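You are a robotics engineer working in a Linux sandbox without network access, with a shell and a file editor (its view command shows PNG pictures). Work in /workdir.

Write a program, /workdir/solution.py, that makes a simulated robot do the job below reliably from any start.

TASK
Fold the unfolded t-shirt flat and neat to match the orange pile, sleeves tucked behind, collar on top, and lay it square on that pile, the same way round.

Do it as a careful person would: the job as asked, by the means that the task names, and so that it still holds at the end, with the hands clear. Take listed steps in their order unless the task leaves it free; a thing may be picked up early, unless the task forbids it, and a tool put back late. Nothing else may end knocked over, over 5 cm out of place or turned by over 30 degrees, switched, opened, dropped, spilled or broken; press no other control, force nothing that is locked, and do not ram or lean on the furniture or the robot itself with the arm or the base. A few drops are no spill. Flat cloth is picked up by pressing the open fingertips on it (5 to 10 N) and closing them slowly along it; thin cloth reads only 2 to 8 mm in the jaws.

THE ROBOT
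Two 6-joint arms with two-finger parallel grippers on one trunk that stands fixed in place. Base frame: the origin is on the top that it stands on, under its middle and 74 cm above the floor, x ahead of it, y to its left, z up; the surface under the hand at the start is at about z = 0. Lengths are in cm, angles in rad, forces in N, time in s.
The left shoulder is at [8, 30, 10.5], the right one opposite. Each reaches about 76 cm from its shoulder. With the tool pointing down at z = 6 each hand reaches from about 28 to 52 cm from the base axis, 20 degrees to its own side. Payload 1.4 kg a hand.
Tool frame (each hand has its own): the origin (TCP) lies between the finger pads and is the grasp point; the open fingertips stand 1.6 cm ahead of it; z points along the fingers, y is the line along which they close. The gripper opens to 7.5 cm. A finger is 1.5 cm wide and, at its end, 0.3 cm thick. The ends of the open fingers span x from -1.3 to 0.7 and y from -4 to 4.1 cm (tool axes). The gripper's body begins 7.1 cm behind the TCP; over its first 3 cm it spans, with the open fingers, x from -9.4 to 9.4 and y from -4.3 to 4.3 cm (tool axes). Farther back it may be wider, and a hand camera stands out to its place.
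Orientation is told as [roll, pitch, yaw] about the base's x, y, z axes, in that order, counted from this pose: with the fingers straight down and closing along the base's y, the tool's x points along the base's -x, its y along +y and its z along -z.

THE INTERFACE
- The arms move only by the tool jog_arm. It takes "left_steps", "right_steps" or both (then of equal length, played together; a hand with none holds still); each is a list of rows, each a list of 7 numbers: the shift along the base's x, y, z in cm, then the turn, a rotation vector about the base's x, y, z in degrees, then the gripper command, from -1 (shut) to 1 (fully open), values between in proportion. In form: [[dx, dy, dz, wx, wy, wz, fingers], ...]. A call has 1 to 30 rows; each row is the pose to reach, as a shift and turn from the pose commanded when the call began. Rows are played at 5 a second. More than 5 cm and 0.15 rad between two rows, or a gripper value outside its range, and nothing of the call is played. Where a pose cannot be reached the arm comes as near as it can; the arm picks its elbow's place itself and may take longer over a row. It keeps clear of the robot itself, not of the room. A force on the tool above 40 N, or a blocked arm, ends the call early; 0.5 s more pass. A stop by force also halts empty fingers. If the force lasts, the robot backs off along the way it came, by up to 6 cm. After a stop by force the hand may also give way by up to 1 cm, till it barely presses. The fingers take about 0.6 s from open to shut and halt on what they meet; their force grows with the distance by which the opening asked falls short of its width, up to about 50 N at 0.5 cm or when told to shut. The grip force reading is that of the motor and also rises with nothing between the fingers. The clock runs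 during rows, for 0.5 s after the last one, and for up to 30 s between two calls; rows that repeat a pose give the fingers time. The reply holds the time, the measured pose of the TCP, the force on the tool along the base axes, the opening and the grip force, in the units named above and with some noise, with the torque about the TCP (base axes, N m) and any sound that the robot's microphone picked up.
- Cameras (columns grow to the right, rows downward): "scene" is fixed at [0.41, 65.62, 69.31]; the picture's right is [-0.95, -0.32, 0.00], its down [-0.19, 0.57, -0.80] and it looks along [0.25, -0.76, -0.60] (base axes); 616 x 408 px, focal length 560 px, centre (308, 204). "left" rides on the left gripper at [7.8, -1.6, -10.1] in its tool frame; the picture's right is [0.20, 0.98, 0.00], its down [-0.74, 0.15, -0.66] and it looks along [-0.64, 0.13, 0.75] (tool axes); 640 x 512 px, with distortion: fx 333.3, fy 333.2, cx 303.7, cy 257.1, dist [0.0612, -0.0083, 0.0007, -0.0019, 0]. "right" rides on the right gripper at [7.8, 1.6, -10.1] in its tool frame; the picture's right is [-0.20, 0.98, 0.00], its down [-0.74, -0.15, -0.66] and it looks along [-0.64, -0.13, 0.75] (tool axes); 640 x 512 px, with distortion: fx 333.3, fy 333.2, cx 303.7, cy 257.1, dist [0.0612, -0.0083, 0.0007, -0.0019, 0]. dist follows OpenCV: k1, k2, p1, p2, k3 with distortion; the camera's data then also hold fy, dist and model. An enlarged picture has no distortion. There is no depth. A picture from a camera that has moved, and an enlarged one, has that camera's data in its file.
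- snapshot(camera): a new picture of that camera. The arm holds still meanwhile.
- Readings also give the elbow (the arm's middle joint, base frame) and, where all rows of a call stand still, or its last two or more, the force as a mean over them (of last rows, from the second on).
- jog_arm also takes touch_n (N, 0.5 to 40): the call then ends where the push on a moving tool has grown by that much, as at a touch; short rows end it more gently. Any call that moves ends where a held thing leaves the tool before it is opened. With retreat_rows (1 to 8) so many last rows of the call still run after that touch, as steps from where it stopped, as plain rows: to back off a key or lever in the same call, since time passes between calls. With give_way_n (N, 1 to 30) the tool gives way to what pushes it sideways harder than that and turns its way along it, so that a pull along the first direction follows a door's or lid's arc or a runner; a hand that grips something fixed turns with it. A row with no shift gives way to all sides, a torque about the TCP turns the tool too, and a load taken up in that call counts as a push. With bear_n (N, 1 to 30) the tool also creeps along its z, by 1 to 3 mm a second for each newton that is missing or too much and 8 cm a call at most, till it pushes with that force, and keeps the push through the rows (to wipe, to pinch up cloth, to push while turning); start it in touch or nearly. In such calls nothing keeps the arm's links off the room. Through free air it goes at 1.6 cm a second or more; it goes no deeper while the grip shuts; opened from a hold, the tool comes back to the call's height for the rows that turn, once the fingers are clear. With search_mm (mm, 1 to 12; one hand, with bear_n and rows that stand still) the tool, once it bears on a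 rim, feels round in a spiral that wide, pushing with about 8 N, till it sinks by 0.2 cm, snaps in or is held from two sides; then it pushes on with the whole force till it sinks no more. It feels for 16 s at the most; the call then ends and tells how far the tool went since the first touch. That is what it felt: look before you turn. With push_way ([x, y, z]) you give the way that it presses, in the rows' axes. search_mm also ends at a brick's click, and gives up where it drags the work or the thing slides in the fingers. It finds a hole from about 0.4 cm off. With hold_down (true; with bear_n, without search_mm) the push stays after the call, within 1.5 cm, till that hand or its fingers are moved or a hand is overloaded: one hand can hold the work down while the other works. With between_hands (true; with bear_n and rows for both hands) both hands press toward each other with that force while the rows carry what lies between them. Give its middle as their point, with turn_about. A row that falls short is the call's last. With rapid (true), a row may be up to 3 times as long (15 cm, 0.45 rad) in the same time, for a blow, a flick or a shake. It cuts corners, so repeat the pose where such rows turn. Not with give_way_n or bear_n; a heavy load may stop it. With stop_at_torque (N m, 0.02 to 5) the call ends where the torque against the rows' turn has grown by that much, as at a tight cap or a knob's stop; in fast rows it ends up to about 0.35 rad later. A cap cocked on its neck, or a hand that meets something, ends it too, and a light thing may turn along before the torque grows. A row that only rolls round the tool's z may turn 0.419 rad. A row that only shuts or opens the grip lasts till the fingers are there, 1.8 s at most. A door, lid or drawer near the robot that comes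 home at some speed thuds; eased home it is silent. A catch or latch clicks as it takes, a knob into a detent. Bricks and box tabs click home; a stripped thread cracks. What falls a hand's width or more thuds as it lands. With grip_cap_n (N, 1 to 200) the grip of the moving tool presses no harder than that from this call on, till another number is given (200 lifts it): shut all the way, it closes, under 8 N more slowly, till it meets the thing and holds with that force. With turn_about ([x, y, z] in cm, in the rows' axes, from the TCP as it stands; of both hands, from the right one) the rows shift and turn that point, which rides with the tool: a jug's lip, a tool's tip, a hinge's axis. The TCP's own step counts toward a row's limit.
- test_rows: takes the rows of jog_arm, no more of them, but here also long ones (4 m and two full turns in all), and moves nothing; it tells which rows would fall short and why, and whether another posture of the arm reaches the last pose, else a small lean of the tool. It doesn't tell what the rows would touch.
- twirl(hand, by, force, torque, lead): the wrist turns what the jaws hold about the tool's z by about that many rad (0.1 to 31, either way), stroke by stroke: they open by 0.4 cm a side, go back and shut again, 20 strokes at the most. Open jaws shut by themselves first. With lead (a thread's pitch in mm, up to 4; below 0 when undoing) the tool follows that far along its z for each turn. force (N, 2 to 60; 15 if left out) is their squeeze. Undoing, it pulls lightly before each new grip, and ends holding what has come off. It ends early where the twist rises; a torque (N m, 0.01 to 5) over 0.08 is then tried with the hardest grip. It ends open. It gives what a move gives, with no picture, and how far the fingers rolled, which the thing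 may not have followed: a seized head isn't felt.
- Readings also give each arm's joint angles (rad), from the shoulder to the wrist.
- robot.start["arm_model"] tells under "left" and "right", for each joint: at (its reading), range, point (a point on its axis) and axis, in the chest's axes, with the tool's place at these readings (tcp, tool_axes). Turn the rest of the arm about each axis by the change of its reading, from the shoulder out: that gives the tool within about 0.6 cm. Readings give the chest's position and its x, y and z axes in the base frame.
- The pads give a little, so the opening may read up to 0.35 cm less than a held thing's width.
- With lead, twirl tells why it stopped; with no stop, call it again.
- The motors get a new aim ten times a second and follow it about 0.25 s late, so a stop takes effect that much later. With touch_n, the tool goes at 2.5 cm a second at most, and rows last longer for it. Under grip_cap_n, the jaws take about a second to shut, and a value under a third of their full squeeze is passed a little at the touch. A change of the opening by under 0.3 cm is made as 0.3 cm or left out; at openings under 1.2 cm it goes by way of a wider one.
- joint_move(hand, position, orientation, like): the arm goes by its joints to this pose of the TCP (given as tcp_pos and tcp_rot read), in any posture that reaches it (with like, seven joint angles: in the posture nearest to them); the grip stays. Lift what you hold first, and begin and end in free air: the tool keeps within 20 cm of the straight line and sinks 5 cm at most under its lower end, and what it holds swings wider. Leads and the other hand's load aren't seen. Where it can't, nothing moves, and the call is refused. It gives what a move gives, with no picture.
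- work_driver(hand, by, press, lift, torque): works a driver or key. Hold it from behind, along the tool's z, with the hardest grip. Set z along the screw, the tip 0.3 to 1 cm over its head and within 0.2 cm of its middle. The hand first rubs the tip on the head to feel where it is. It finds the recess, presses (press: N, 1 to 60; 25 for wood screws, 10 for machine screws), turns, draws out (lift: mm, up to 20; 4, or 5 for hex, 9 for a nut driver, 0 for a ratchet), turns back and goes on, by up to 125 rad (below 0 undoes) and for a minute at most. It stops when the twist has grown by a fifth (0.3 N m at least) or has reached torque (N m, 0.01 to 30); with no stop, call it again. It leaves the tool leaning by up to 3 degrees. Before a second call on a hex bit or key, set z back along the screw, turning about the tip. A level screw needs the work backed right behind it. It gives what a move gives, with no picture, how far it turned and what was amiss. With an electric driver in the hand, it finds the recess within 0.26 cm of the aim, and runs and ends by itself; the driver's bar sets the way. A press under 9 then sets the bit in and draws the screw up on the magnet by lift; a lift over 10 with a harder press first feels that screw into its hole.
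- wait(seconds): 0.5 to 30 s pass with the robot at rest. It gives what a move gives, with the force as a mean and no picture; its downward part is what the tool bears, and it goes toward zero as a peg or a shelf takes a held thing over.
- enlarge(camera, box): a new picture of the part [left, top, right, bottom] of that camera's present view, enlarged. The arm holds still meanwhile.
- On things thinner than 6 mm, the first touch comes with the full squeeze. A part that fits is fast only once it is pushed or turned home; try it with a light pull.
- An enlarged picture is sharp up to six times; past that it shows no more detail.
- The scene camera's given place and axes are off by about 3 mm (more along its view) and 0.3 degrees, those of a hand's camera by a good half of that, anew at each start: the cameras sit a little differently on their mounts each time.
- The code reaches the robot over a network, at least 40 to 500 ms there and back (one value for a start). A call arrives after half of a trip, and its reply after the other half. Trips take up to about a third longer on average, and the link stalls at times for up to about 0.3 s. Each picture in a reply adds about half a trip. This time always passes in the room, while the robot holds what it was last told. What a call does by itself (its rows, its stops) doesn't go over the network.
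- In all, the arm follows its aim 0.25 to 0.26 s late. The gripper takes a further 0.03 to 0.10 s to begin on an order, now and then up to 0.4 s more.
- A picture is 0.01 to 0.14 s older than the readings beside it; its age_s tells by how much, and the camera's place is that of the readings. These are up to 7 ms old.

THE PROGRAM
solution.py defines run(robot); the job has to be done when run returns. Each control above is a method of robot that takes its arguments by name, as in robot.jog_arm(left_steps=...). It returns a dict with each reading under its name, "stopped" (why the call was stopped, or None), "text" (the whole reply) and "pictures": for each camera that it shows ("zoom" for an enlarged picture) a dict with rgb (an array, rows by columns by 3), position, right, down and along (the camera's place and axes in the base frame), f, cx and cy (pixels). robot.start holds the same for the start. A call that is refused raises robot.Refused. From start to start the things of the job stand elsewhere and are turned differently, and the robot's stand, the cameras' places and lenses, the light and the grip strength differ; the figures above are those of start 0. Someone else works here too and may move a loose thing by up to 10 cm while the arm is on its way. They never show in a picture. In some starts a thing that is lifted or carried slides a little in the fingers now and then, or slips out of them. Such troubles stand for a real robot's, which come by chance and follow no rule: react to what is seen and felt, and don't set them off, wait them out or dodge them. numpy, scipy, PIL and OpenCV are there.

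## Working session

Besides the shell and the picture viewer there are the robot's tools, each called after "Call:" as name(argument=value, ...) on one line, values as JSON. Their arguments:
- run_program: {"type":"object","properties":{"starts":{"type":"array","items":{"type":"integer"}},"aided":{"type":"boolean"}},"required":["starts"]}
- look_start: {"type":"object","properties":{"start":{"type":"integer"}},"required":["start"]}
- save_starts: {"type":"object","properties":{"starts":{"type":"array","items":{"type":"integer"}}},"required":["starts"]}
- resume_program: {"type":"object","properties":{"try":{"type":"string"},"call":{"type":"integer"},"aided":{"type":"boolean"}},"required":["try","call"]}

Start 0 reads:
time: 0.0
left_tcp_pos: [39.7, 29.77, 13.23]
left_tcp_rot: [-0.001, 0.005, 0.002]
left_force: [0.2, 0.3, -0.3]
left_moment: [0.02, 0.0, 0.0]
left_finger_gap: 7.5
left_grip_force: 0.0
left_joint angles: [0.005, 0.435, 0.0, 1.265, 1.447, 1.569, 0.007]
left_elbow: [19.1, 29.9, 34.41]
right_tcp_pos: [39.94, -29.82, 13.07]
right_tcp_rot: [0.002, -0.005, -0.003]
right_force: [-0.5, -0.7, 0.0]
right_moment: [-0.03, 0.0, 0.02]
right_finger_gap: 7.5
right_grip_force: 0.0
right_joint angles: [0.003, 0.436, 0.0, 1.269, 1.433, 1.569, 0.007]
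right_elbow: [19.12, -30.01, 34.38]
chest position: [0.02, -0.01, 10.51]
chest axes: [[1.0, 0.0, 0.0], [0.0, 1.0, 0.0], [0.0, 0.0, 1.0]]
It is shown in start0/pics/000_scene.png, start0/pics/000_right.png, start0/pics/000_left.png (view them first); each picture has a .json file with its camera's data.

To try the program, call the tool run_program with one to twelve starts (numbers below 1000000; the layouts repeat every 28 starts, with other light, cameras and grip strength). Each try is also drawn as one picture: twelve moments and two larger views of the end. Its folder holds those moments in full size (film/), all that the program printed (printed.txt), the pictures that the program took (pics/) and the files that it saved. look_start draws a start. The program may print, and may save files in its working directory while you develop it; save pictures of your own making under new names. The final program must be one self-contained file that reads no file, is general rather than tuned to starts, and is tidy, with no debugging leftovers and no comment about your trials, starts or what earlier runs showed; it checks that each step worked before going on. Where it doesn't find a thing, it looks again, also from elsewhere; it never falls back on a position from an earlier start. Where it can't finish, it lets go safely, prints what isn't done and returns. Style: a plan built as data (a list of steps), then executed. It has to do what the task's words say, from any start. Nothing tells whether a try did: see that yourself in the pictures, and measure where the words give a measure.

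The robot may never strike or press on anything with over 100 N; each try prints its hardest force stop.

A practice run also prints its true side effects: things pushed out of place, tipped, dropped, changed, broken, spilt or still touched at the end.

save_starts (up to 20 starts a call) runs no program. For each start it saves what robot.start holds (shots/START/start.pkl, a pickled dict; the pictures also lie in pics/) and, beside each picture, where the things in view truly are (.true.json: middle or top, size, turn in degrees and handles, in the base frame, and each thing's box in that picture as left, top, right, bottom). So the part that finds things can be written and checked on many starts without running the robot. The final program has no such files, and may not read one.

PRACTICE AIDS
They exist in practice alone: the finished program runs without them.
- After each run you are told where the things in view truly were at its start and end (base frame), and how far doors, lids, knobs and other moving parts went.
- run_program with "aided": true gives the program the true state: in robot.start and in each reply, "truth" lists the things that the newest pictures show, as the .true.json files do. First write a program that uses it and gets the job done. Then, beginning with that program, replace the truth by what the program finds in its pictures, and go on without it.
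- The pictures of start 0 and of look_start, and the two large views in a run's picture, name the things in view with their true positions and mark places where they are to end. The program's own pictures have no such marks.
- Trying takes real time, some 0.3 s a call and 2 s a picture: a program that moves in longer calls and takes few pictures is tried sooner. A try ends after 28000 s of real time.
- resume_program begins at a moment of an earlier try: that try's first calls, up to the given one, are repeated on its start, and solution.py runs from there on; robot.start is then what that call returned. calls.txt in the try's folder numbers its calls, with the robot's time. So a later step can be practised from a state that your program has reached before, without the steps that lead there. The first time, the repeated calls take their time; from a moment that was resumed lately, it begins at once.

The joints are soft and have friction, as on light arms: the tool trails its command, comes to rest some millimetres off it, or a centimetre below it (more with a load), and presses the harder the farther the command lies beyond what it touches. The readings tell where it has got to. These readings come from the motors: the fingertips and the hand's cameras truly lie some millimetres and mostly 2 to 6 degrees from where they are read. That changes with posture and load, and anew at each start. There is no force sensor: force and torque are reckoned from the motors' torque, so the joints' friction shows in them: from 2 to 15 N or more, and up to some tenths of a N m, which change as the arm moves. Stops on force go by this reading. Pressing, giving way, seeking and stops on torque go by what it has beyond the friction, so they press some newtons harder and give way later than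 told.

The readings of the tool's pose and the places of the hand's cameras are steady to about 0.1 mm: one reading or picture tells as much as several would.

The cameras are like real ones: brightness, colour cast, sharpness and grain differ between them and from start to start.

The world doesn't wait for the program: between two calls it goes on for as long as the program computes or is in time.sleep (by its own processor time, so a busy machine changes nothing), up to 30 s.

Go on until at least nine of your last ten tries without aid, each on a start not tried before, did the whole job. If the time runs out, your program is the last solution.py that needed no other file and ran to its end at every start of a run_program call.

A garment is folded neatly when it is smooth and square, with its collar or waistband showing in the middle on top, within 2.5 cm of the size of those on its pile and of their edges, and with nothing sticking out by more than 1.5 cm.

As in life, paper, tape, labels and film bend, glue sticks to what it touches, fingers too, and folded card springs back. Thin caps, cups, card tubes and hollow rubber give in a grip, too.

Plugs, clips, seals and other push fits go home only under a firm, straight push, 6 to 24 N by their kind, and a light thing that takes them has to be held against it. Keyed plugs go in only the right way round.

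```bash
cd /workdir; ls -laR . | head -50; cat start0/pics/*.json; nproc; free -g; python3 -c "import numpy, scipy, cv2, PIL; print(numpy.__version__, scipy.__version__, cv2.__version__, PIL.__version__)"
```

```text
.:
total 16
drwxr-xr-x  4 agent agent 4096 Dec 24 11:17 .
drwxr-xr-x 22 root  root  4096 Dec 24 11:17 ..
drwxr-xr-x  2 agent agent 4096 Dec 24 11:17 pics
drwxr-xr-x  3 agent agent 4096 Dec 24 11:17 start0

./pics:
total 8
drwxr-xr-x 2 agent agent 4096 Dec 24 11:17 .
drwxr-xr-x 4 agent agent 4096 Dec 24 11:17 ..

./start0:
total 12
drwxr-xr-x 3 agent agent 4096 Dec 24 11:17 .
drwxr-xr-x 4 agent agent 4096 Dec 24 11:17 ..
drwxr-xr-x 2 agent agent 4096 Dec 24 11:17 pics

./start0/pics:
total 968
drwxr-xr-x 2 agent agent   4096 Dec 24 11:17 .
drwxr-xr-x 3 agent agent   4096 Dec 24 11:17 ..
-rw-r--r-- 1 agent agent    274 Jan  1  1970 000_left.json
-rw-r--r-- 1 agent agent 296829 Jan  1  1970 000_left.png
-rw-r--r-- 1 agent agent    274 Jan  1  1970 000_right.json
-rw-r--r-- 1 agent agent 345866 Jan  1  1970 000_right.png
-rw-r--r-- 1 agent agent    193 Jan  1  1970 000_scene.json
-rw-r--r-- 1 agent agent 320944 Jan  1  1970 000_scene.png
{"position": [31.93, 28.14, 23.28], "right": [-0.2043, 0.9789, 0.0002], "down": [0.7421, 0.1548, 0.6522], "along": [0.6383, 0.1334, -0.7582], "f": 333.3, "cx": 303.7, "cy": 257.1, "fy": 333.2, "dist": [0.0612, -0.0083, 0.0007, -0.0019, 0], "model": "radial", "age_s": 0.028}{"position": [32.13, -28.31, 23.14], "right": [0.2063, 0.9785, 0.004], "down": [0.7356, -0.1578, 0.6589], "along": [0.6453, -0.133, -0.7523], "f": 333.3, "cx": 303.7, "cy": 257.1, "fy": 333.2, "dist": [0.0612, -0.0083, 0.0007, -0.0019, 0], "model": "radial", "age_s": 0.039}{"position": [0.41, 65.62, 69.31], "right": [-0.949, -0.3154, 0.0], "down": [-0.1904, 0.5728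, -0.7973], "along": [0.2515, -0.7566, -0.6036], "f": 560.5, "cx": 308.0, "cy": 204.0, "age_s": 0.05}2
               total        used        free      shared  buff/cache   available
Mem:               3           0           3           0           0           3
Swap:              0           0           0
2.3.5 1.16.1 4.12.0 12.3.0
```

View /workdir/start0/pics/000_scene.png

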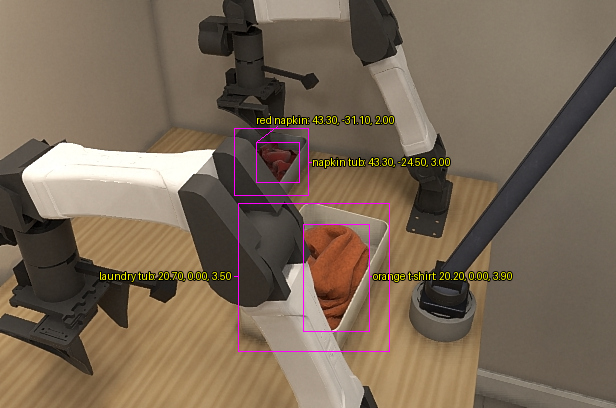

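View /workdir/start0/pics/000_left.png

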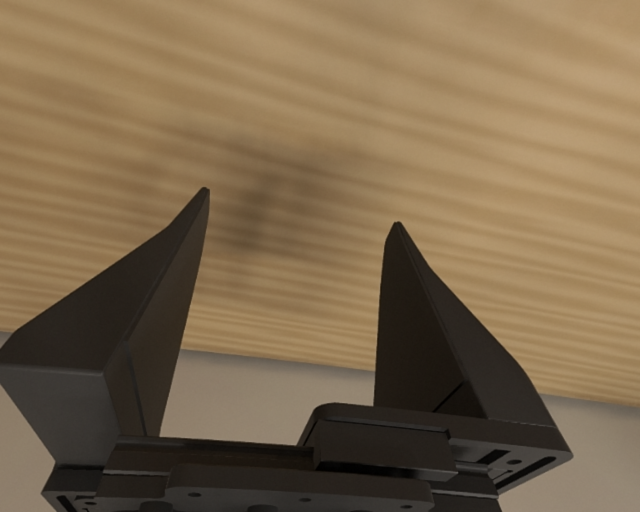

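View /workdir/start0/pics/000_right.png

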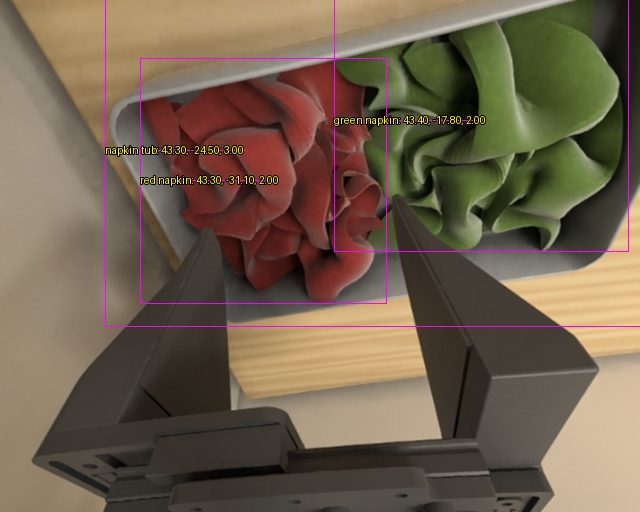

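Call:
save_starts(starts=[0,1,2,3,4,5,6,7,8,9,10,11,12,13])

```text
shots/0: start.pkl, pics/000_scene.true.json, pics/000_right.true.json, pics/000_left.true.json
shots/1: start.pkl, pics/000_scene.true.json, pics/000_right.true.json, pics/000_left.true.json
shots/2: start.pkl, pics/000_scene.true.json, pics/000_right.true.json, pics/000_left.true.json
shots/3: start.pkl, pics/000_scene.true.json, pics/000_right.true.json, pics/000_left.true.json
shots/4: start.pkl, pics/000_scene.true.json, pics/000_right.true.json, pics/000_left.true.json
shots/5: start.pkl, pics/000_scene.true.json, pics/000_right.true.json, pics/000_left.true.json
shots/6: start.pkl, pics/000_scene.true.json, pics/000_right.true.json, pics/000_left.true.json
shots/7: start.pkl, pics/000_scene.true.json, pics/000_right.true.json, pics/000_left.true.json
shots/8: start.pkl, pics/000_scene.true.json, pics/000_right.true.json, pics/000_left.true.json
shots/9: start.pkl, pics/000_scene.true.json, pics/000_right.true.json, pics/000_left.true.json
shots/10: start.pkl, pics/000_scene.true.json, pics/000_right.true.json, pics/000_left.true.json
shots/11: start.pkl, pics/000_scene.true.json, pics/000_right.true.json, pics/000_left.true.json
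shots/12: start.pkl, pics/000_scene.true.json, pics/000_right.true.json, pics/000_left.true.json
shots/13: start.pkl, pics/000_scene.true.json, pics/000_right.true.json, pics/000_left.true.json
```

Call:
look_start(start=1)

```text
time: 0.0
left_tcp_pos: [39.75, 29.81, 12.37]
left_tcp_rot: [-0.004, 0.0, 0.002]
left_force: [-0.3, 0.6, 0.7]
left_moment: [0.01, 0.01, 0.03]
left_finger_gap: 7.5
left_grip_force: 0.1
left_joint angles: [0.003, 0.431, 0.0, 1.304, 1.407, 1.567, 0.005]
left_elbow: [19.0, 29.99, 34.5]
right_tcp_pos: [39.88, -29.8, 12.45]
right_tcp_rot: [0.002, -0.004, -0.002]
right_force: [-0.6, 0.7, 0.0]
right_moment: [0.02, -0.02, -0.01]
right_finger_gap: 7.5
right_grip_force: 0.0
right_joint angles: [0.003, 0.433, 0.0, 1.299, 1.407, 1.569, 0.007]
right_elbow: [19.11, -29.89, 34.51]
chest position: [-0.01, -0.01, 10.5]
chest axes: [[1.0, 0.0, 0.0], [0.0, 1.0, 0.0], [0.0, 0.0, 1.0]]
pictures: runs/002_start1/pics/000_scene.png, runs/002_start1/pics/000_right.png, runs/002_start1/pics/000_left.png
```

```bash
cd /workdir; ls -R shots/0; for i in 0 1 2 3; do echo == $i; cat shots/$i/pics/*.true.json; echo; done; python3 -c "
import pickle
d=pickle.load(open('shots/0/start.pkl','rb'))
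for k,v in d.items():
    if k=='pictures':
        for c,p in v.items(): print(c,{a:(b if a!='rgb' else b.shape) for a,b in p.items()})
    else: print(k,v)
"
```

```text
shots/0:
pics
start.pkl

shots/0/pics:
000_left.json
000_left.png
000_left.true.json
000_right.json
000_right.png
000_right.true.json
000_scene.json
000_scene.png
000_scene.true.json
== 0
{"time_s": 0.0, "things": [{"name": "orange t-shirt", "centre": [20.2, 0.0, 3.9], "corners": [[13.7, -4.3, 7.1], [25.5, -8.7, 1.8], [24.4, 9.1, 0.9], [16.0, 10.6, 0.8]], "top_z": 11.5, "own_corners": [[22.7, 4.9, 0.5], [21.7, -1.6, 0.6], [21.6, -8.6, 0.5], [16.6, 7.1, 0.5]], "lies_open": 0.17, "neck": [20.4, -5.5, 4.5]}, {"name": "red napkin", "centre": [43.3, -31.1, 2.0], "corners": [[35.8, -24.8, 1.0], [36.0, -38.1, 2.3], [51.3, -37.0, 0.7], [51.2, -24.7, 0.5]], "top_z": 5.6, "own_corners": [[35.5, -36.4, 2.3], [51.3, -37.0, 0.7], [51.2, -24.7, 0.5], [35.8, -24.8, 1.0]], "lies_open": 0.24}, {"name": "napkin tub", "centre": [43.3, -24.5, 3.0], "size": [28.0, 16.6, 6.0], "yaw": -90.0, "tilt": 0, "foot_top_z": [0.0, 6.0]}, {"name": "green napkin", "centre": [43.4, -17.8, 2.0], "corners": [[35.4, -12.8, 0.5], [36.3, -26.6, 0.6], [50.9, -25.8, 0.6], [51.2, -11.7, 2.5]], "top_z": 5.3, "own_corners": [[36.3, -26.6, 0.6], [50.9, -25.8, 0.6], [51.2, -12.2, 0.7], [35.4, -12.8, 0.5]], "lies_open": 0.27}, {"name": "laundry tub", "centre": [20.7, 0.0, 3.5], "size": [28.0, 16.6, 7.0], "yaw": -95.0, "tilt": 0, "foot_top_z": [0.0, 7.0]}]}{"time_s": 0.0, "things": [{"name": "orange t-shirt", "centre": [20.2, 0.0, 3.9], "corners": [[13.7, -4.3, 7.1], [25.5, -8.7, 1.8], [24.4, 9.1, 0.9], [16.0, 10.6, 0.8]], "top_z": 11.5, "own_corners": [[22.7, 4.9, 0.5], [21.7, -1.6, 0.6], [21.6, -8.6, 0.5], [16.6, 7.1, 0.5]], "lies_open": 0.17, "neck":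 [20.4, -5.5, 4.5]}, {"name": "red napkin", "centre": [43.3, -31.1, 2.0], "corners": [[35.8, -24.8, 1.0], [36.0, -38.1, 2.3], [51.3, -37.0, 0.7], [51.2, -24.7, 0.5]], "top_z": 5.6, "own_corners": [[35.5, -36.4, 2.3], [51.3, -37.0, 0.7], [51.2, -24.7, 0.5], [35.8, -24.8, 1.0]], "lies_open": 0.24, "box": [140, 58, 386, 303]}, {"name": "napkin tub", "centre": [43.3, -24.5, 3.0], "size": [28.0, 16.6, 6.0], "yaw": -90.0, "tilt": 0, "foot_top_z": [0.0, 6.0], "box": [105, -20, 649, 326]}, {"name": "green napkin", "centre": [43.4, -17.8, 2.0], "corners": [[35.4, -12.8, 0.5], [36.3, -26.6, 0.6], [50.9, -25.8, 0.6], [51.2, -11.7, 2.5]], "top_z": 5.3, "own_corners": [[36.3, -26.6, 0.6], [50.9, -25.8, 0.6], [51.2, -12.2, 0.7], [35.4, -12.8, 0.5]], "lies_open": 0.27, "box": [334, -6, 628, 251]}, {"name": "laundry tub", "centre": [20.7, 0.0, 3.5], "size": [28.0, 16.6, 7.0], "yaw": -95.0, "tilt": 0, "foot_top_z": [0.0, 7.0]}]}{"time_s": 0.0, "things": [{"name": "orange t-shirt", "centre": [20.2, 0.0, 3.9], "corners": [[13.7, -4.3, 7.1], [25.5, -8.7, 1.8], [24.4, 9.1, 0.9], [16.0, 10.6, 0.8]], "top_z": 11.5, "own_corners": [[22.7, 4.9, 0.5], [21.7, -1.6, 0.6], [21.6, -8.6, 0.5], [16.6, 7.1, 0.5]], "lies_open": 0.17, "neck": [20.4, -5.5, 4.5], "box": [303, 224, 369, 331]}, {"name": "red napkin", "centre": [43.3, -31.1, 2.0], "corners": [[35.8, -24.8, 1.0], [36.0, -38.1, 2.3], [51.3, -37.0, 0.7], [51.2, -24.7, 0.5]], "top_z": 5.6, "own_corners": [[35.5, -36.4, 2.3], [51.3, -37.0, 0.7], [51.2, -24.7, 0.5], [35.8, -24.8, 1.0]], "lies_open": 0.24, "box": [256, 142, 299, 182]}, {"name": "napkin tub", "centre": [43.3, -24.5, 3.0], "size": [28.0, 16.6, 6.0], "yaw": -90.0, "tilt": 0, "foot_top_z": [0.0, 6.0], "box": [234, 128, 308, 195]}, {"name": "green napkin", "centre": [43.4, -17.8, 2.0], "corners":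 [[35.4, -12.8, 0.5], [36.3, -26.6, 0.6], [50.9, -25.8, 0.6], [51.2, -11.7, 2.5]], "top_z": 5.3, "own_corners": [[36.3, -26.6, 0.6], [50.9, -25.8, 0.6], [51.2, -12.2, 0.7], [35.4, -12.8, 0.5]], "lies_open": 0.27}, {"name": "laundry tub", "centre": [20.7, 0.0, 3.5], "size": [28.0, 16.6, 7.0], "yaw": -95.0, "tilt": 0, "foot_top_z": [0.0, 7.0], "box": [238, 203, 389, 351]}]}
== 1
{"time_s": 0.0, "things": [{"name": "orange t-shirt", "centre": [21.1, -11.1, 3.9], "corners": [[14.9, -16.0, 5.0], [25.2, -20.3, 1.8], [26.4, -2.6, 0.9], [18.2, 0.0, 0.8]], "top_z": 11.5, "own_corners": [[24.1, -6.5, 0.5], [22.4, -12.8, 0.6], [21.4, -19.7, 0.5], [18.4, -3.6, 0.5]], "lies_open": 0.17, "neck": [20.5, -16.6, 4.5]}, {"name": "green napkin", "centre": [43.4, -27.8, 2.0], "corners": [[35.4, -22.8, 0.5], [36.3, -36.6, 0.6], [50.9, -35.8, 0.6], [51.2, -21.7, 2.5]], "top_z": 5.3, "own_corners": [[36.3, -36.6, 0.6], [50.9, -35.8, 0.6], [51.2, -22.2, 0.7], [35.4, -22.8, 0.5]], "lies_open": 0.27}, {"name": "napkin tub", "centre": [43.3, -34.5, 3.0], "size": [28.0, 16.6, 6.0], "yaw": -90.0, "tilt": 0, "foot_top_z": [0.0, 6.0]}, {"name": "red napkin", "centre": [43.3, -41.1, 2.0], "corners": [[35.8, -34.8, 1.0], [36.0, -48.1, 2.3], [51.3, -47.0, 0.7], [51.2, -34.7, 0.5]], "top_z": 5.6, "own_corners": [[35.5, -46.4, 2.3], [51.3, -47.0, 0.7], [51.2, -34.7, 0.5], [35.8, -34.8, 1.0]], "lies_open": 0.24}, {"name": "laundry tub", "centre": [21.6, -11.1, 3.5], "size": [28.0, 16.6, 7.0], "yaw": -102.0, "tilt": 0, "foot_top_z": [0.0, 7.0]}]}{"time_s": 0.0, "things": [{"name": "orange t-shirt", "centre": [21.1, -11.1, 3.9], "corners": [[14.9, -16.0, 5.0], [25.2, -20.3, 1.8], [26.4, -2.6, 0.9], [18.2, 0.0, 0.8]], "top_z": 11.5, "own_corners": [[24.1, -6.5, 0.5], [22.4, -12.8, 0.6], [21.4, -19.7, 0.5], [18.4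, -3.6, 0.5]], "lies_open": 0.17, "neck": [20.5, -16.6, 4.5]}, {"name": "green napkin", "centre": [43.4, -27.8, 2.0], "corners": [[35.4, -22.8, 0.5], [36.3, -36.6, 0.6], [50.9, -35.8, 0.6], [51.2, -21.7, 2.5]], "top_z": 5.3, "own_corners": [[36.3, -36.6, 0.6], [50.9, -35.8, 0.6], [51.2, -22.2, 0.7], [35.4, -22.8, 0.5]], "lies_open": 0.27, "box": [182, 28, 471, 272]}, {"name": "napkin tub", "centre": [43.3, -34.5, 3.0], "size": [28.0, 16.6, 6.0], "yaw": -90.0, "tilt": 0, "foot_top_z": [0.0, 6.0], "box": [-46, -12, 511, 338]}, {"name": "red napkin", "centre": [43.3, -41.1, 2.0], "corners": [[35.8, -34.8, 1.0], [36.0, -48.1, 2.3], [51.3, -47.0, 0.7], [51.2, -34.7, 0.5]], "top_z": 5.6, "own_corners": [[35.5, -46.4, 2.3], [51.3, -47.0, 0.7], [51.2, -34.7, 0.5], [35.8, -34.8, 1.0]], "lies_open": 0.24, "box": [-8, 86, 270, 314]}, {"name": "laundry tub", "centre": [21.6, -11.1, 3.5], "size": [28.0, 16.6, 7.0], "yaw": -102.0, "tilt": 0, "foot_top_z": [0.0, 7.0]}]}{"time_s": 0.0, "things": [{"name": "orange t-shirt", "centre": [21.1, -11.1, 3.9], "corners": [[14.9, -16.0, 5.0], [25.2, -20.3, 1.8], [26.4, -2.6, 0.9], [18.2, 0.0, 0.8]], "top_z": 11.5, "own_corners": [[24.1, -6.5, 0.5], [22.4, -12.8, 0.6], [21.4, -19.7, 0.5], [18.4, -3.6, 0.5]], "lies_open": 0.17, "neck": [20.5, -16.6, 4.5], "box": [268, 157, 349, 251]}, {"name": "green napkin", "centre": [43.4, -27.8, 2.0], "corners": [[35.4, -22.8, 0.5], [36.3, -36.6, 0.6], [50.9, -35.8, 0.6], [51.2, -21.7, 2.5]], "top_z": 5.3, "own_corners": [[36.3, -36.6, 0.6], [50.9, -35.8, 0.6], [51.2, -22.2, 0.7], [35.4, -22.8, 0.5]], "lies_open": 0.27, "box": [185, 119, 254, 152]}, {"name": "napkin tub", "centre": [43.3, -34.5, 3.0], "size": [28.0, 16.6, 6.0], "yaw": -90.0, "tilt": 0, "foot_top_z": [0.0, 6.0], "box": [173, 73, 267, 171]}, {"name":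 "red napkin", "centre": [43.3, -41.1, 2.0], "corners": [[35.8, -34.8, 1.0], [36.0, -48.1, 2.3], [51.3, -47.0, 0.7], [51.2, -34.7, 0.5]], "top_z": 5.6, "own_corners": [[35.5, -46.4, 2.3], [51.3, -47.0, 0.7], [51.2, -34.7, 0.5], [35.8, -34.8, 1.0]], "lies_open": 0.24, "box": [193, 82, 262, 125]}, {"name": "laundry tub", "centre": [21.6, -11.1, 3.5], "size": [28.0, 16.6, 7.0], "yaw": -102.0, "tilt": 0, "foot_top_z": [0.0, 7.0], "box": [245, 135, 363, 263]}]}
== 2
{"time_s": 0.0, "things": [{"name": "orange t-shirt", "centre": [21.1, -25.0, 3.9], "corners": [[15.5, -30.4, 4.9], [26.2, -33.8, 1.8], [25.6, -16.0, 0.9], [17.3, -14.3, 0.8]], "top_z": 11.5, "own_corners": [[23.8, -20.2, 0.5], [22.6, -26.6, 0.6], [22.3, -33.6, 0.5], [17.8, -17.8, 0.5]], "lies_open": 0.17, "neck": [21.2, -30.5, 4.5]}, {"name": "green napkin", "centre": [43.4, -37.8, 2.0], "corners": [[35.4, -32.8, 0.5], [36.3, -46.6, 0.6], [50.9, -45.8, 0.6], [51.2, -31.7, 2.5]], "top_z": 5.3, "own_corners": [[36.3, -46.6, 0.6], [50.9, -45.8, 0.6], [51.2, -32.2, 0.7], [35.4, -32.8, 0.5]], "lies_open": 0.27}, {"name": "napkin tub", "centre": [43.3, -44.5, 3.0], "size": [28.0, 16.6, 6.0], "yaw": -90.0, "tilt": 0, "foot_top_z": [0.0, 6.0]}, {"name": "laundry tub", "centre": [21.7, -25.0, 3.5], "size": [28.0, 16.6, 7.0], "yaw": -96.0, "tilt": 0, "foot_top_z": [0.0, 7.0]}, {"name": "red napkin", "centre": [43.3, -51.1, 2.0], "corners": [[35.8, -44.8, 1.0], [36.0, -58.1, 2.3], [51.3, -57.0, 0.7], [51.2, -44.7, 0.5]], "top_z": 5.6, "own_corners": [[35.5, -56.4, 2.3], [51.3, -57.0, 0.7], [51.2, -44.7, 0.5], [35.8, -44.8, 1.0]], "lies_open": 0.24}, {"name": "towel tub", "centre": [43.3, 67.5, 3.0], "size": [22.0, 16.6, 6.0], "yaw": -90.0, "tilt": 0, "foot_top_z": [0.0, 6.0], "box": [553, 182, 643, 337]}, {"name": "blue tea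 towel", "centre": [43.7, 67.7, 2.0], "corners": [[35.8, 77.5, 2.2], [35.4, 58.1, 2.6], [51.0, 56.9, 2.2], [50.6, 75.2, 1.8]], "top_z": 5.0, "own_corners": [[51.2, 58.5, 1.2], [47.4, 78.1, 0.5], [35.8, 77.5, 2.2], [35.4, 58.4, 4.4]], "lies_open": 0.25, "box": [561, 283, 643, 326]}]}{"time_s": 0.0, "things": [{"name": "orange t-shirt", "centre": [21.1, -25.0, 3.9], "corners": [[15.5, -30.4, 4.9], [26.2, -33.8, 1.8], [25.6, -16.0, 0.9], [17.3, -14.3, 0.8]], "top_z": 11.5, "own_corners": [[23.8, -20.2, 0.5], [22.6, -26.6, 0.6], [22.3, -33.6, 0.5], [17.8, -17.8, 0.5]], "lies_open": 0.17, "neck": [21.2, -30.5, 4.5]}, {"name": "green napkin", "centre": [43.4, -37.8, 2.0], "corners": [[35.4, -32.8, 0.5], [36.3, -46.6, 0.6], [50.9, -45.8, 0.6], [51.2, -31.7, 2.5]], "top_z": 5.3, "own_corners": [[36.3, -46.6, 0.6], [50.9, -45.8, 0.6], [51.2, -32.2, 0.7], [35.4, -32.8, 0.5]], "lies_open": 0.27, "box": [43, 67, 309, 280]}, {"name": "napkin tub", "centre": [43.3, -44.5, 3.0], "size": [28.0, 16.6, 6.0], "yaw": -90.0, "tilt": 0, "foot_top_z": [0.0, 6.0], "box": [-43, 33, 318, 321]}, {"name": "laundry tub", "centre": [21.7, -25.0, 3.5], "size": [28.0, 16.6, 7.0], "yaw": -96.0, "tilt": 0, "foot_top_z": [0.0, 7.0]}, {"name": "red napkin", "centre": [43.3, -51.1, 2.0], "corners": [[35.8, -44.8, 1.0], [36.0, -58.1, 2.3], [51.3, -57.0, 0.7], [51.2, -44.7, 0.5]], "top_z": 5.6, "own_corners": [[35.5, -56.4, 2.3], [51.3, -57.0, 0.7], [51.2, -44.7, 0.5], [35.8, -44.8, 1.0]], "lies_open": 0.24, "box": [-41, 92, 156, 311]}, {"name": "towel tub", "centre": [43.3, 67.5, 3.0], "size": [22.0, 16.6, 6.0], "yaw": -90.0, "tilt": 0, "foot_top_z": [0.0, 6.0]}, {"name": "blue tea towel", "centre": [43.7, 67.7, 2.0], "corners": [[35.8, 77.5, 2.2], [35.4, 58.1, 2.6], [51.0, 56.9, 2.2], [50.6, 75.2, 1.8]], "top_z":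 5.0, "own_corners": [[51.2, 58.5, 1.2], [47.4, 78.1, 0.5], [35.8, 77.5, 2.2], [35.4, 58.4, 4.4]], "lies_open": 0.25}]}{"time_s": 0.0, "things": [{"name": "orange t-shirt", "centre": [21.1, -25.0, 3.9], "corners": [[15.5, -30.4, 4.9], [26.2, -33.8, 1.8], [25.6, -16.0, 0.9], [17.3, -14.3, 0.8]], "top_z": 11.5, "own_corners": [[23.8, -20.2, 0.5], [22.6, -26.6, 0.6], [22.3, -33.6, 0.5], [17.8, -17.8, 0.5]], "lies_open": 0.17, "neck": [21.2, -30.5, 4.5], "box": [358, 262, 471, 347]}, {"name": "green napkin", "centre": [43.4, -37.8, 2.0], "corners": [[35.4, -32.8, 0.5], [36.3, -46.6, 0.6], [50.9, -45.8, 0.6], [51.2, -31.7, 2.5]], "top_z": 5.3, "own_corners": [[36.3, -46.6, 0.6], [50.9, -45.8, 0.6], [51.2, -32.2, 0.7], [35.4, -32.8, 0.5]], "lies_open": 0.27, "box": [540, 211, 574, 263]}, {"name": "napkin tub", "centre": [43.3, -44.5, 3.0], "size": [28.0, 16.6, 6.0], "yaw": -90.0, "tilt": 0, "foot_top_z": [0.0, 6.0], "box": [515, 174, 616, 299]}, {"name": "laundry tub", "centre": [21.7, -25.0, 3.5], "size": [28.0, 16.6, 7.0], "yaw": -96.0, "tilt": 0, "foot_top_z": [0.0, 7.0], "box": [334, 226, 536, 392]}, {"name": "red napkin", "centre": [43.3, -51.1, 2.0], "corners": [[35.8, -44.8, 1.0], [36.0, -58.1, 2.3], [51.3, -57.0, 0.7], [51.2, -44.7, 0.5]], "top_z": 5.6, "own_corners": [[35.5, -56.4, 2.3], [51.3, -57.0, 0.7], [51.2, -44.7, 0.5], [35.8, -44.8, 1.0]], "lies_open": 0.24, "box": [567, 200, 616, 277]}, {"name": "towel tub", "centre": [43.3, 67.5, 3.0], "size": [22.0, 16.6, 6.0], "yaw": -90.0, "tilt": 0, "foot_top_z": [0.0, 6.0], "box": [0, 43, 56, 72]}, {"name": "blue tea towel", "centre": [43.7, 67.7, 2.0], "corners": [[35.8, 77.5, 2.2], [35.4, 58.1, 2.6], [51.0, 56.9, 2.2], [50.6, 75.2, 1.8]], "top_z": 5.0, "own_corners": [[51.2, 58.5, 1.2], [47.4, 78.1, 0.5], [35.8, 77.5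, 2.2], [35.4, 58.4, 4.4]], "lies_open": 0.25, "box": [0, 64, 17, 91]}]}
== 3
{"time_s": 0.0, "things": [{"name": "orange t-shirt", "centre": [18.7, -3.0, 3.9], "corners": [[11.8, -6.9, 5.0], [21.4, -12.8, 1.8], [25.2, 4.6, 0.9], [17.5, 8.3, 0.8]], "top_z": 11.5, "own_corners": [[22.4, 1.0, 0.5], [19.7, -4.9, 0.6], [17.7, -11.6, 0.5], [17.1, 4.8, 0.5]], "lies_open": 0.18, "neck": [17.3, -8.4, 4.5]}, {"name": "red napkin", "centre": [43.3, -31.1, 2.0], "corners": [[35.8, -24.8, 1.0], [36.0, -38.1, 2.3], [51.3, -37.0, 0.7], [51.2, -24.7, 0.5]], "top_z": 5.6, "own_corners": [[35.5, -36.4, 2.3], [51.3, -37.0, 0.7], [51.2, -24.7, 0.5], [35.8, -24.8, 1.0]], "lies_open": 0.24}, {"name": "napkin tub", "centre": [43.3, -24.5, 3.0], "size": [28.0, 16.6, 6.0], "yaw": -90.0, "tilt": 0, "foot_top_z": [0.0, 6.0]}, {"name": "green napkin", "centre": [43.4, -17.8, 2.0], "corners": [[35.4, -12.8, 0.5], [36.3, -26.6, 0.6], [50.9, -25.8, 0.6], [51.2, -11.7, 2.5]], "top_z": 5.3, "own_corners": [[36.3, -26.6, 0.6], [50.9, -25.8, 0.6], [51.2, -12.2, 0.7], [35.4, -12.8, 0.5]], "lies_open": 0.27}, {"name": "laundry tub", "centre": [19.2, -3.1, 3.5], "size": [28.0, 16.6, 7.0], "yaw": -110.0, "tilt": 0, "foot_top_z": [0.0, 7.0]}]}{"time_s": 0.0, "things": [{"name": "orange t-shirt", "centre": [18.7, -3.0, 3.9], "corners": [[11.8, -6.9, 5.0], [21.4, -12.8, 1.8], [25.2, 4.6, 0.9], [17.5, 8.3, 0.8]], "top_z": 11.5, "own_corners": [[22.4, 1.0, 0.5], [19.7, -4.9, 0.6], [17.7, -11.6, 0.5], [17.1, 4.8, 0.5]], "lies_open": 0.18, "neck": [17.3, -8.4, 4.5]}, {"name": "red napkin", "centre": [43.3, -31.1, 2.0], "corners": [[35.8, -24.8, 1.0], [36.0, -38.1, 2.3], [51.3, -37.0, 0.7], [51.2, -24.7, 0.5]], "top_z": 5.6, "own_corners": [[35.5, -36.4, 2.3], [51.3, -37.0, 0.7], [51.2, -24.7, 0.5], [35.8, -24.8, 1.0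]], "lies_open": 0.24, "box": [158, 53, 399, 296]}, {"name": "napkin tub", "centre": [43.3, -24.5, 3.0], "size": [28.0, 16.6, 6.0], "yaw": -90.0, "tilt": 0, "foot_top_z": [0.0, 6.0], "box": [127, -20, 649, 321]}, {"name": "green napkin", "centre": [43.4, -17.8, 2.0], "corners": [[35.4, -12.8, 0.5], [36.3, -26.6, 0.6], [50.9, -25.8, 0.6], [51.2, -11.7, 2.5]], "top_z": 5.3, "own_corners": [[36.3, -26.6, 0.6], [50.9, -25.8, 0.6], [51.2, -12.2, 0.7], [35.4, -12.8, 0.5]], "lies_open": 0.27, "box": [338, -20, 649, 242]}, {"name": "laundry tub", "centre": [19.2, -3.1, 3.5], "size": [28.0, 16.6, 7.0], "yaw": -110.0, "tilt": 0, "foot_top_z": [0.0, 7.0]}]}{"time_s": 0.0, "things": [{"name": "orange t-shirt", "centre": [18.7, -3.0, 3.9], "corners": [[11.8, -6.9, 5.0], [21.4, -12.8, 1.8], [25.2, 4.6, 0.9], [17.5, 8.3, 0.8]], "top_z": 11.5, "own_corners": [[22.4, 1.0, 0.5], [19.7, -4.9, 0.6], [17.7, -11.6, 0.5], [17.1, 4.8, 0.5]], "lies_open": 0.18, "neck": [17.3, -8.4, 4.5], "box": [275, 180, 342, 255]}, {"name": "red napkin", "centre": [43.3, -31.1, 2.0], "corners": [[35.8, -24.8, 1.0], [36.0, -38.1, 2.3], [51.3, -37.0, 0.7], [51.2, -24.7, 0.5]], "top_z": 5.6, "own_corners": [[35.5, -36.4, 2.3], [51.3, -37.0, 0.7], [51.2, -24.7, 0.5], [35.8, -24.8, 1.0]], "lies_open": 0.24, "box": [202, 103, 264, 144]}, {"name": "napkin tub", "centre": [43.3, -24.5, 3.0], "size": [28.0, 16.6, 6.0], "yaw": -90.0, "tilt": 0, "foot_top_z": [0.0, 6.0], "box": [184, 96, 268, 189]}, {"name": "green napkin", "centre": [43.4, -17.8, 2.0], "corners": [[35.4, -12.8, 0.5], [36.3, -26.6, 0.6], [50.9, -25.8, 0.6], [51.2, -11.7, 2.5]], "top_z": 5.3, "own_corners": [[36.3, -26.6, 0.6], [50.9, -25.8, 0.6], [51.2, -12.2, 0.7], [35.4, -12.8, 0.5]], "lies_open": 0.27, "box": [188, 140, 255, 175]}, {"name": "laundry tub",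 "centre": [19.2, -3.1, 3.5], "size": [28.0, 16.6, 7.0], "yaw": -110.0, "tilt": 0, "foot_top_z": [0.0, 7.0], "box": [257, 156, 360, 268]}]}
stopped None
text time: 0.0
left_tcp_pos: [39.7, 29.77, 13.23]
left_tcp_rot: [-0.001, 0.005, 0.002]
left_force: [0.2, 0.3, -0.3]
left_moment: [0.02, 0.0, 0.0]
left_finger_gap: 7.5
left_grip_force: 0.0
left_joint angles: [0.005, 0.435, 0.0, 1.265, 1.447, 1.569, 0.007]
left_elbow: [19.1, 29.9, 34.41]
right_tcp_pos: [39.94, -29.82, 13.07]
right_tcp_rot: [0.002, -0.005, -0.003]
right_force: [-0.5, -0.7, 0.0]
right_moment: [-0.03, 0.0, 0.02]
right_finger_gap: 7.5
right_grip_force: 0.0
right_joint angles: [0.003, 0.436, 0.0, 1.269, 1.433, 1.569, 0.007]
right_elbow: [19.12, -30.01, 34.38]
chest position: [0.02, -0.01, 10.51]
chest axes: [[1.0, 0.0, 0.0], [0.0, 1.0, 0.0], [0.0, 0.0, 1.0]]
time 0.0
left_tcp_pos [39.7, 29.77, 13.23]
left_tcp_rot [-0.001, 0.005, 0.002]
left_force [0.2, 0.3, -0.3]
left_moment [0.02, 0.0, 0.0]
left_finger_gap 7.5
left_grip_force 0.0
left_joint angles [0.005, 0.435, 0.0, 1.265, 1.447, 1.569, 0.007]
left_elbow [19.1, 29.9, 34.41]
right_tcp_pos [39.94, -29.82, 13.07]
right_tcp_rot [0.002, -0.005, -0.003]
right_force [-0.5, -0.7, 0.0]
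right_moment [-0.03, 0.0, 0.02]
right_finger_gap 7.5
right_grip_force 0.0
right_joint angles [0.003, 0.436, 0.0, 1.269, 1.433, 1.569, 0.007]
right_elbow [19.12, -30.01, 34.38]
chest position [0.02, -0.01, 10.51]
chest axes [[1.0, 0.0, 0.0], [0.0, 1.0, 0.0], [0.0, 0.0, 1.0]]
scene {'position': array([ 0.41, 65.62, 69.31]), 'right': array([-0.949 , -0.3154,  0.    ]), 'down': array([-0.1904,  0.5728, -0.7973]), 'along': array([ 0.2515, -0.7566, -0.6036]), 'f': 560.5, 'cx': 308.0, 'cy': 204.0, 'age_s': 0.05, 'rgb': (408, 616, 3)}
right {'position': array([ 32.13, -28.31,  23.14]), 'right': array([0.2063, 0.9785, 0.004 ]), 'down': array([ 0.7356, -0.1578,  0.6589]), 'along': array([ 0.6453, -0.133 , -0.7523]), 'f': 333.3, 'cx': 303.7, 'cy': 257.1, 'fy': 333.2, 'dist': array([ 0.0612, -0.0083,  0.0007, -0.0019,  0.    ]), 'model': 'radial', 'age_s': 0.039, 'rgb': (512, 640, 3)}
left {'position': array([31.93, 28.14, 23.28]), 'right': array([-2.043e-01,  9.789e-01,  2.000e-04]), 'down': array([0.7421, 0.1548, 0.6522]), 'along': array([ 0.6383,  0.1334, -0.7582]), 'f': 333.3, 'cx': 303.7, 'cy': 257.1, 'fy': 333.2, 'dist': array([ 0.0612, -0.0083,  0.0007, -0.0019,  0.    ]), 'model': 'radial', 'age_s': 0.028, 'rgb': (512, 640, 3)}
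arm_model {'left': {'at': [0.00454, 0.43494, 0.0, 1.26501, 1.44635, 1.56853, 0.00663], 'range': [[-2.58309, 3.01942], [-1.53589, 2.05949], [0.0, 0.0], [0.03491, 3.05433], [-1.53589, 1.53589], [0.03491, 3.10669], [-2.05949, 2.05949]], 'point': [[6.0, 30.0, -4.09], [8.0, 29.99, 0.0], [8.0, 29.99, 0.0], [19.12, 29.94, 23.95], [44.19, 29.82, 26.74], [48.11, 29.81, 19.32], [44.14, 29.82, 15.81]], 'axis': [[0.0, 0.0, -1.0], [0.0046, 1.0, 0.0], [0.0, 0.0, 0.0], [0.0046, 1.0, 0.0], [0.0046, 1.0, 0.0], [1.0, -0.0046, -0.0047], [0.0047, 0.0023, 1.0]], 'slides': [False, False, False, False, False, False, False], 'tcp': [39.68, 29.78, 2.73], 'tool_axes': [[-1.0, -0.002, 0.0047], [-0.002, 1.0, -0.0023], [-0.0047, -0.0023, -1.0]]}, 'right': {'at': [0.00349, 0.43546, 0.0, 1.26885, 1.43222, 1.56905, 0.00646], 'range': [[-2.58309, 3.01942], [-1.53589, 2.05949], [0.0, 0.0], [0.03491, 3.05433], [-1.53589, 1.53589], [0.03491, 3.10669], [-2.05949, 2.05949]], 'point': [[6.0, -30.0, -4.09], [8.0, -29.99, 0.0], [8.0, -29.99, 0.0], [19.14, -29.95, 23.94], [44.22, -29.86, 26.62], [48.2, -29.85, 19.24], [44.27, -29.86, 15.69]], 'axis': [[0.0, 0.0, 1.0], [-0.0035, 1.0, 0.0], [0.0, 0.0, 0.0], [-0.0035, 1.0, 0.0], [-0.0035, 1.0, 0.0], [-1.0, -0.0035, -0.0049], [0.0049, 0.0017, -1.0]], 'slides': [False, False, False, False, False, False, False], 'tcp': [39.94, -29.83, 2.57], 'tool_axes': [[-1.0, 0.0029, -0.0049], [0.0029, 1.0, 0.0017], [0.0049, 0.0017, -1.0]]}}
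```

```bash
cd /workdir; cat > montage.py <<'E'
import sys, cv2, numpy as np
def montage(files, out, cols=3, w=None):
    ims=[cv2.imread(f) if isinstance(f,str) else f for f in files]
    if w is None: w=ims[0].shape[1]
    h=max(int(i.shape[0]*w/i.shape[1]) for i in ims)
    rows=(len(ims)+cols-1)//cols
    M=np.zeros((rows*h,cols*w,3),np.uint8)
    for k,i in enumerate(ims):
        i=cv2.resize(i,(w,int(i.shape[0]*w/i.shape[1])),interpolation=cv2.INTER_AREA)
        if isinstance(files[k],str): cv2.putText(i,files[k][-32:],(3,12),0,0.4,(0,255,255),1)
        M[(k//cols)*h:(k//cols)*h+i.shape[0],(k%cols)*w:(k%cols+1)*w]=i
    cv2.imwrite(out,M)
if __name__=='__main__':
    montage(sys.argv[4:],sys.argv[1],int(sys.argv[2]),int(sys.argv[3]))
E
python3 montage.py /tmp/m.png 3 616 $(for i in 0 1 2 3 4 5 6 7 8 9 10 11; do echo shots/$i/pics/000_scene.png; done)
```

```text
(no output)
```

View /tmp/m.png

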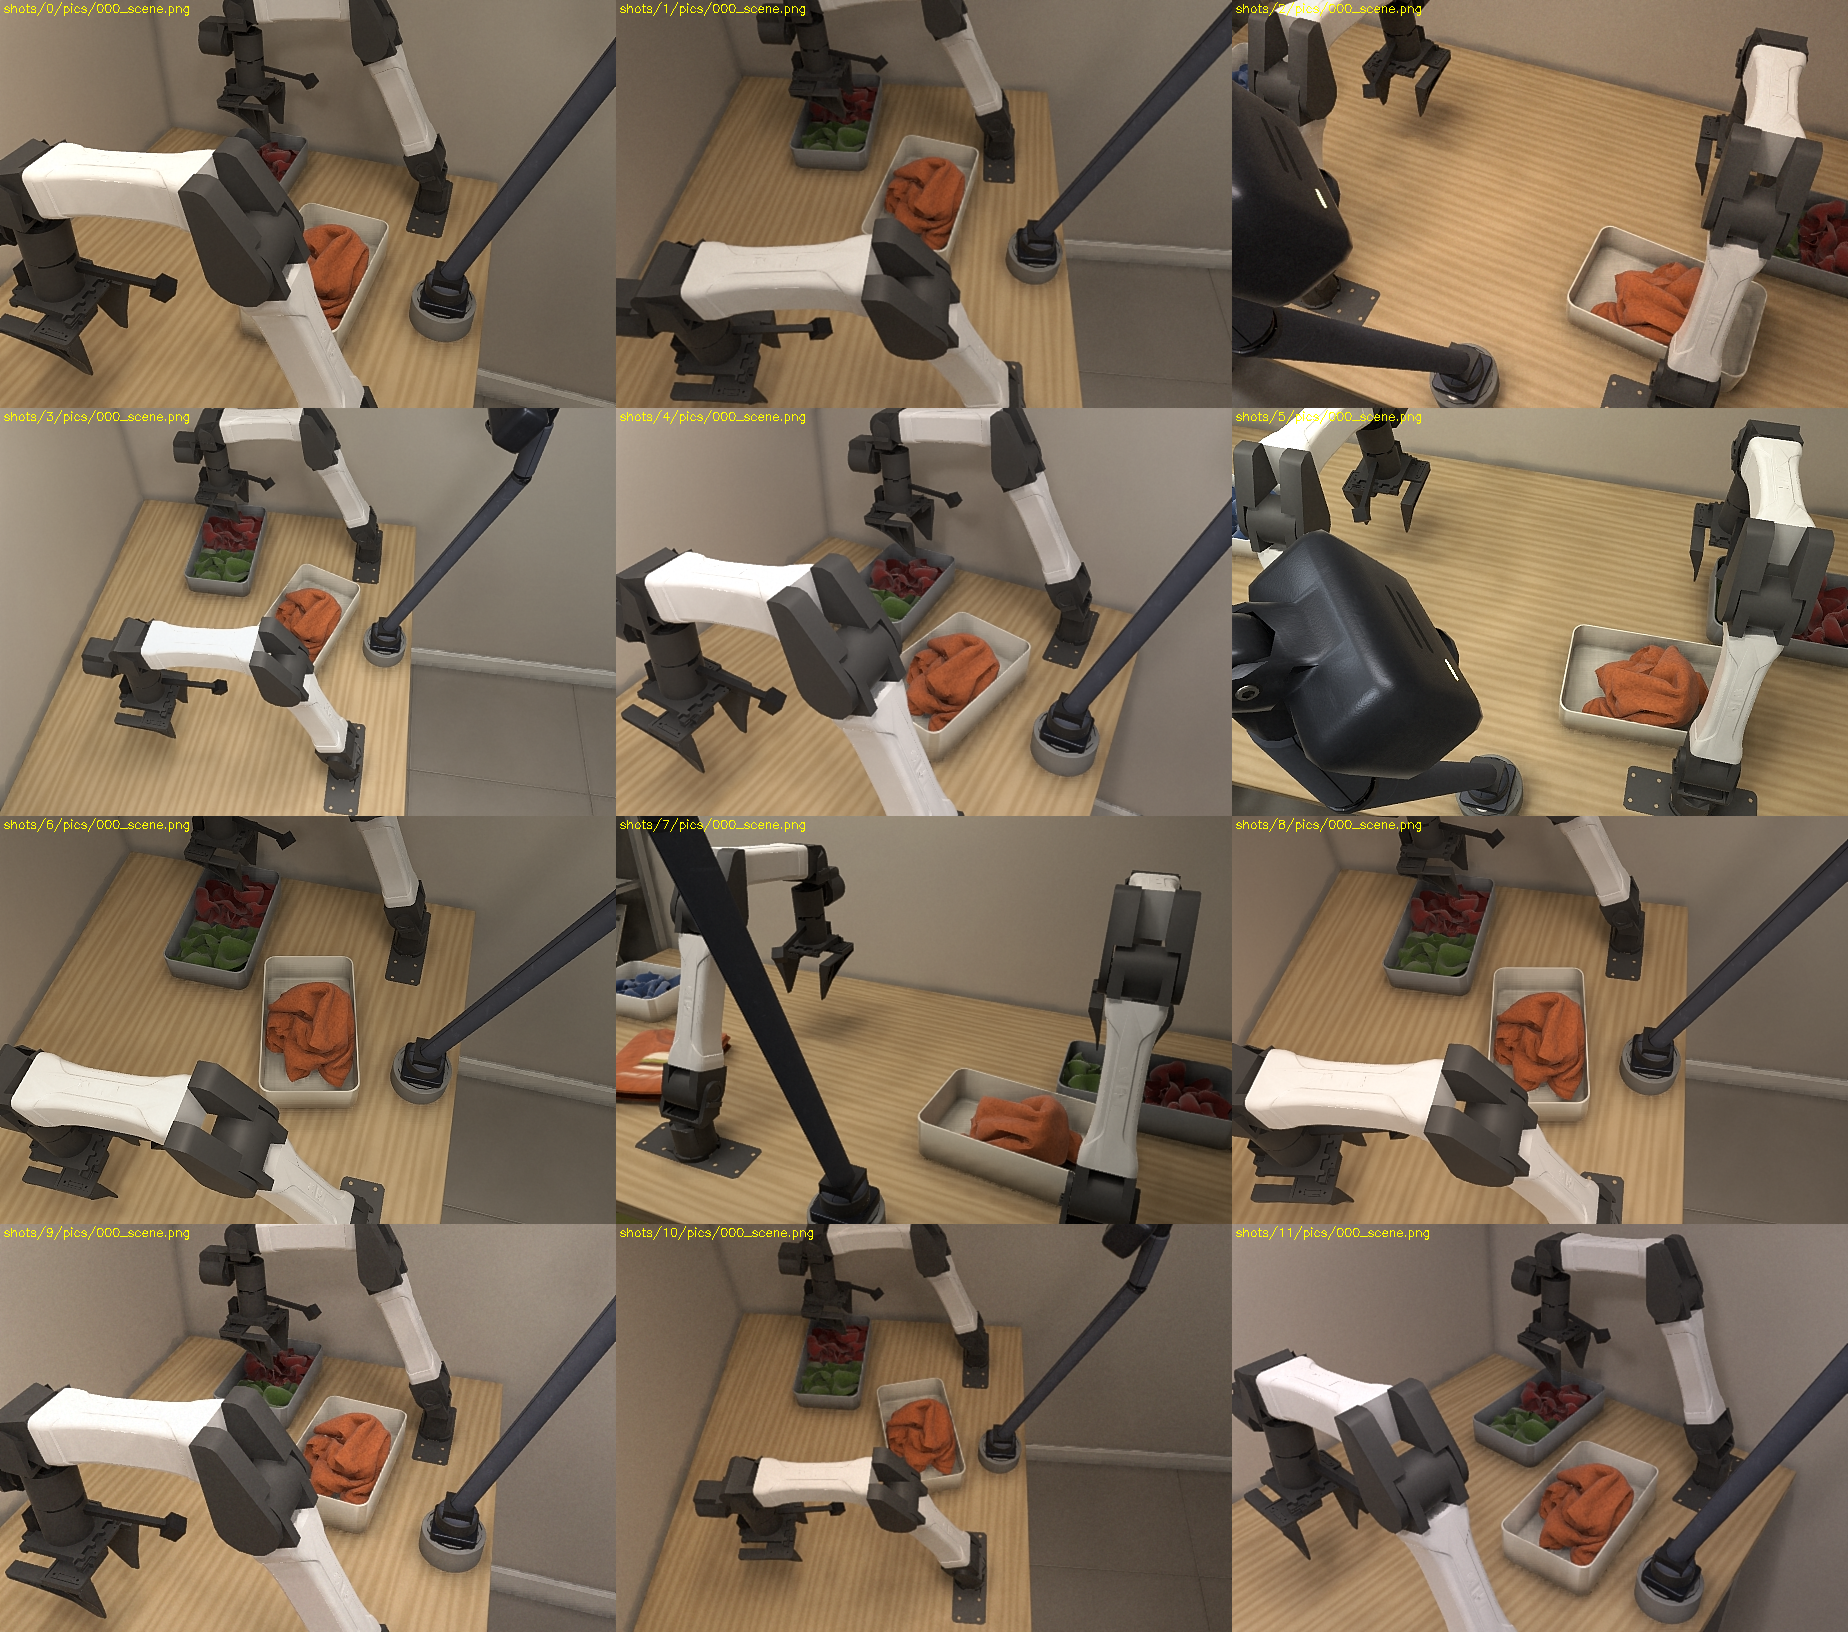

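Call:
save_starts(starts=[14,15,16,17,18,19,20,21,22,23,24,25,26,27,28,29])

```text
shots/14: start.pkl, pics/000_scene.true.json, pics/000_right.true.json, pics/000_left.true.json
shots/15: start.pkl, pics/000_scene.true.json, pics/000_right.true.json, pics/000_left.true.json
shots/16: start.pkl, pics/000_scene.true.json, pics/000_right.true.json, pics/000_left.true.json
shots/17: start.pkl, pics/000_scene.true.json, pics/000_right.true.json, pics/000_left.true.json
shots/18: start.pkl, pics/000_scene.true.json, pics/000_right.true.json, pics/000_left.true.json
shots/19: start.pkl, pics/000_scene.true.json, pics/000_right.true.json, pics/000_left.true.json
shots/20: start.pkl, pics/000_scene.true.json, pics/000_right.true.json, pics/000_left.true.json
shots/21: start.pkl, pics/000_scene.true.json, pics/000_right.true.json, pics/000_left.true.json
shots/22: start.pkl, pics/000_scene.true.json, pics/000_right.true.json, pics/000_left.true.json
shots/23: start.pkl, pics/000_scene.true.json, pics/000_right.true.json, pics/000_left.true.json
shots/24: start.pkl, pics/000_scene.true.json, pics/000_right.true.json, pics/000_left.true.json
shots/25: start.pkl, pics/000_scene.true.json, pics/000_right.true.json, pics/000_left.true.json
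shots/26: start.pkl, pics/000_scene.true.json, pics/000_right.true.json, pics/000_left.true.json
shots/27: start.pkl, pics/000_scene.true.json, pics/000_right.true.json, pics/000_left.true.json
shots/28: start.pkl, pics/000_scene.true.json, pics/000_right.true.json, pics/000_left.true.json
shots/29: start.pkl, pics/000_scene.true.json, pics/000_right.true.json, pics/000_left.true.json
```

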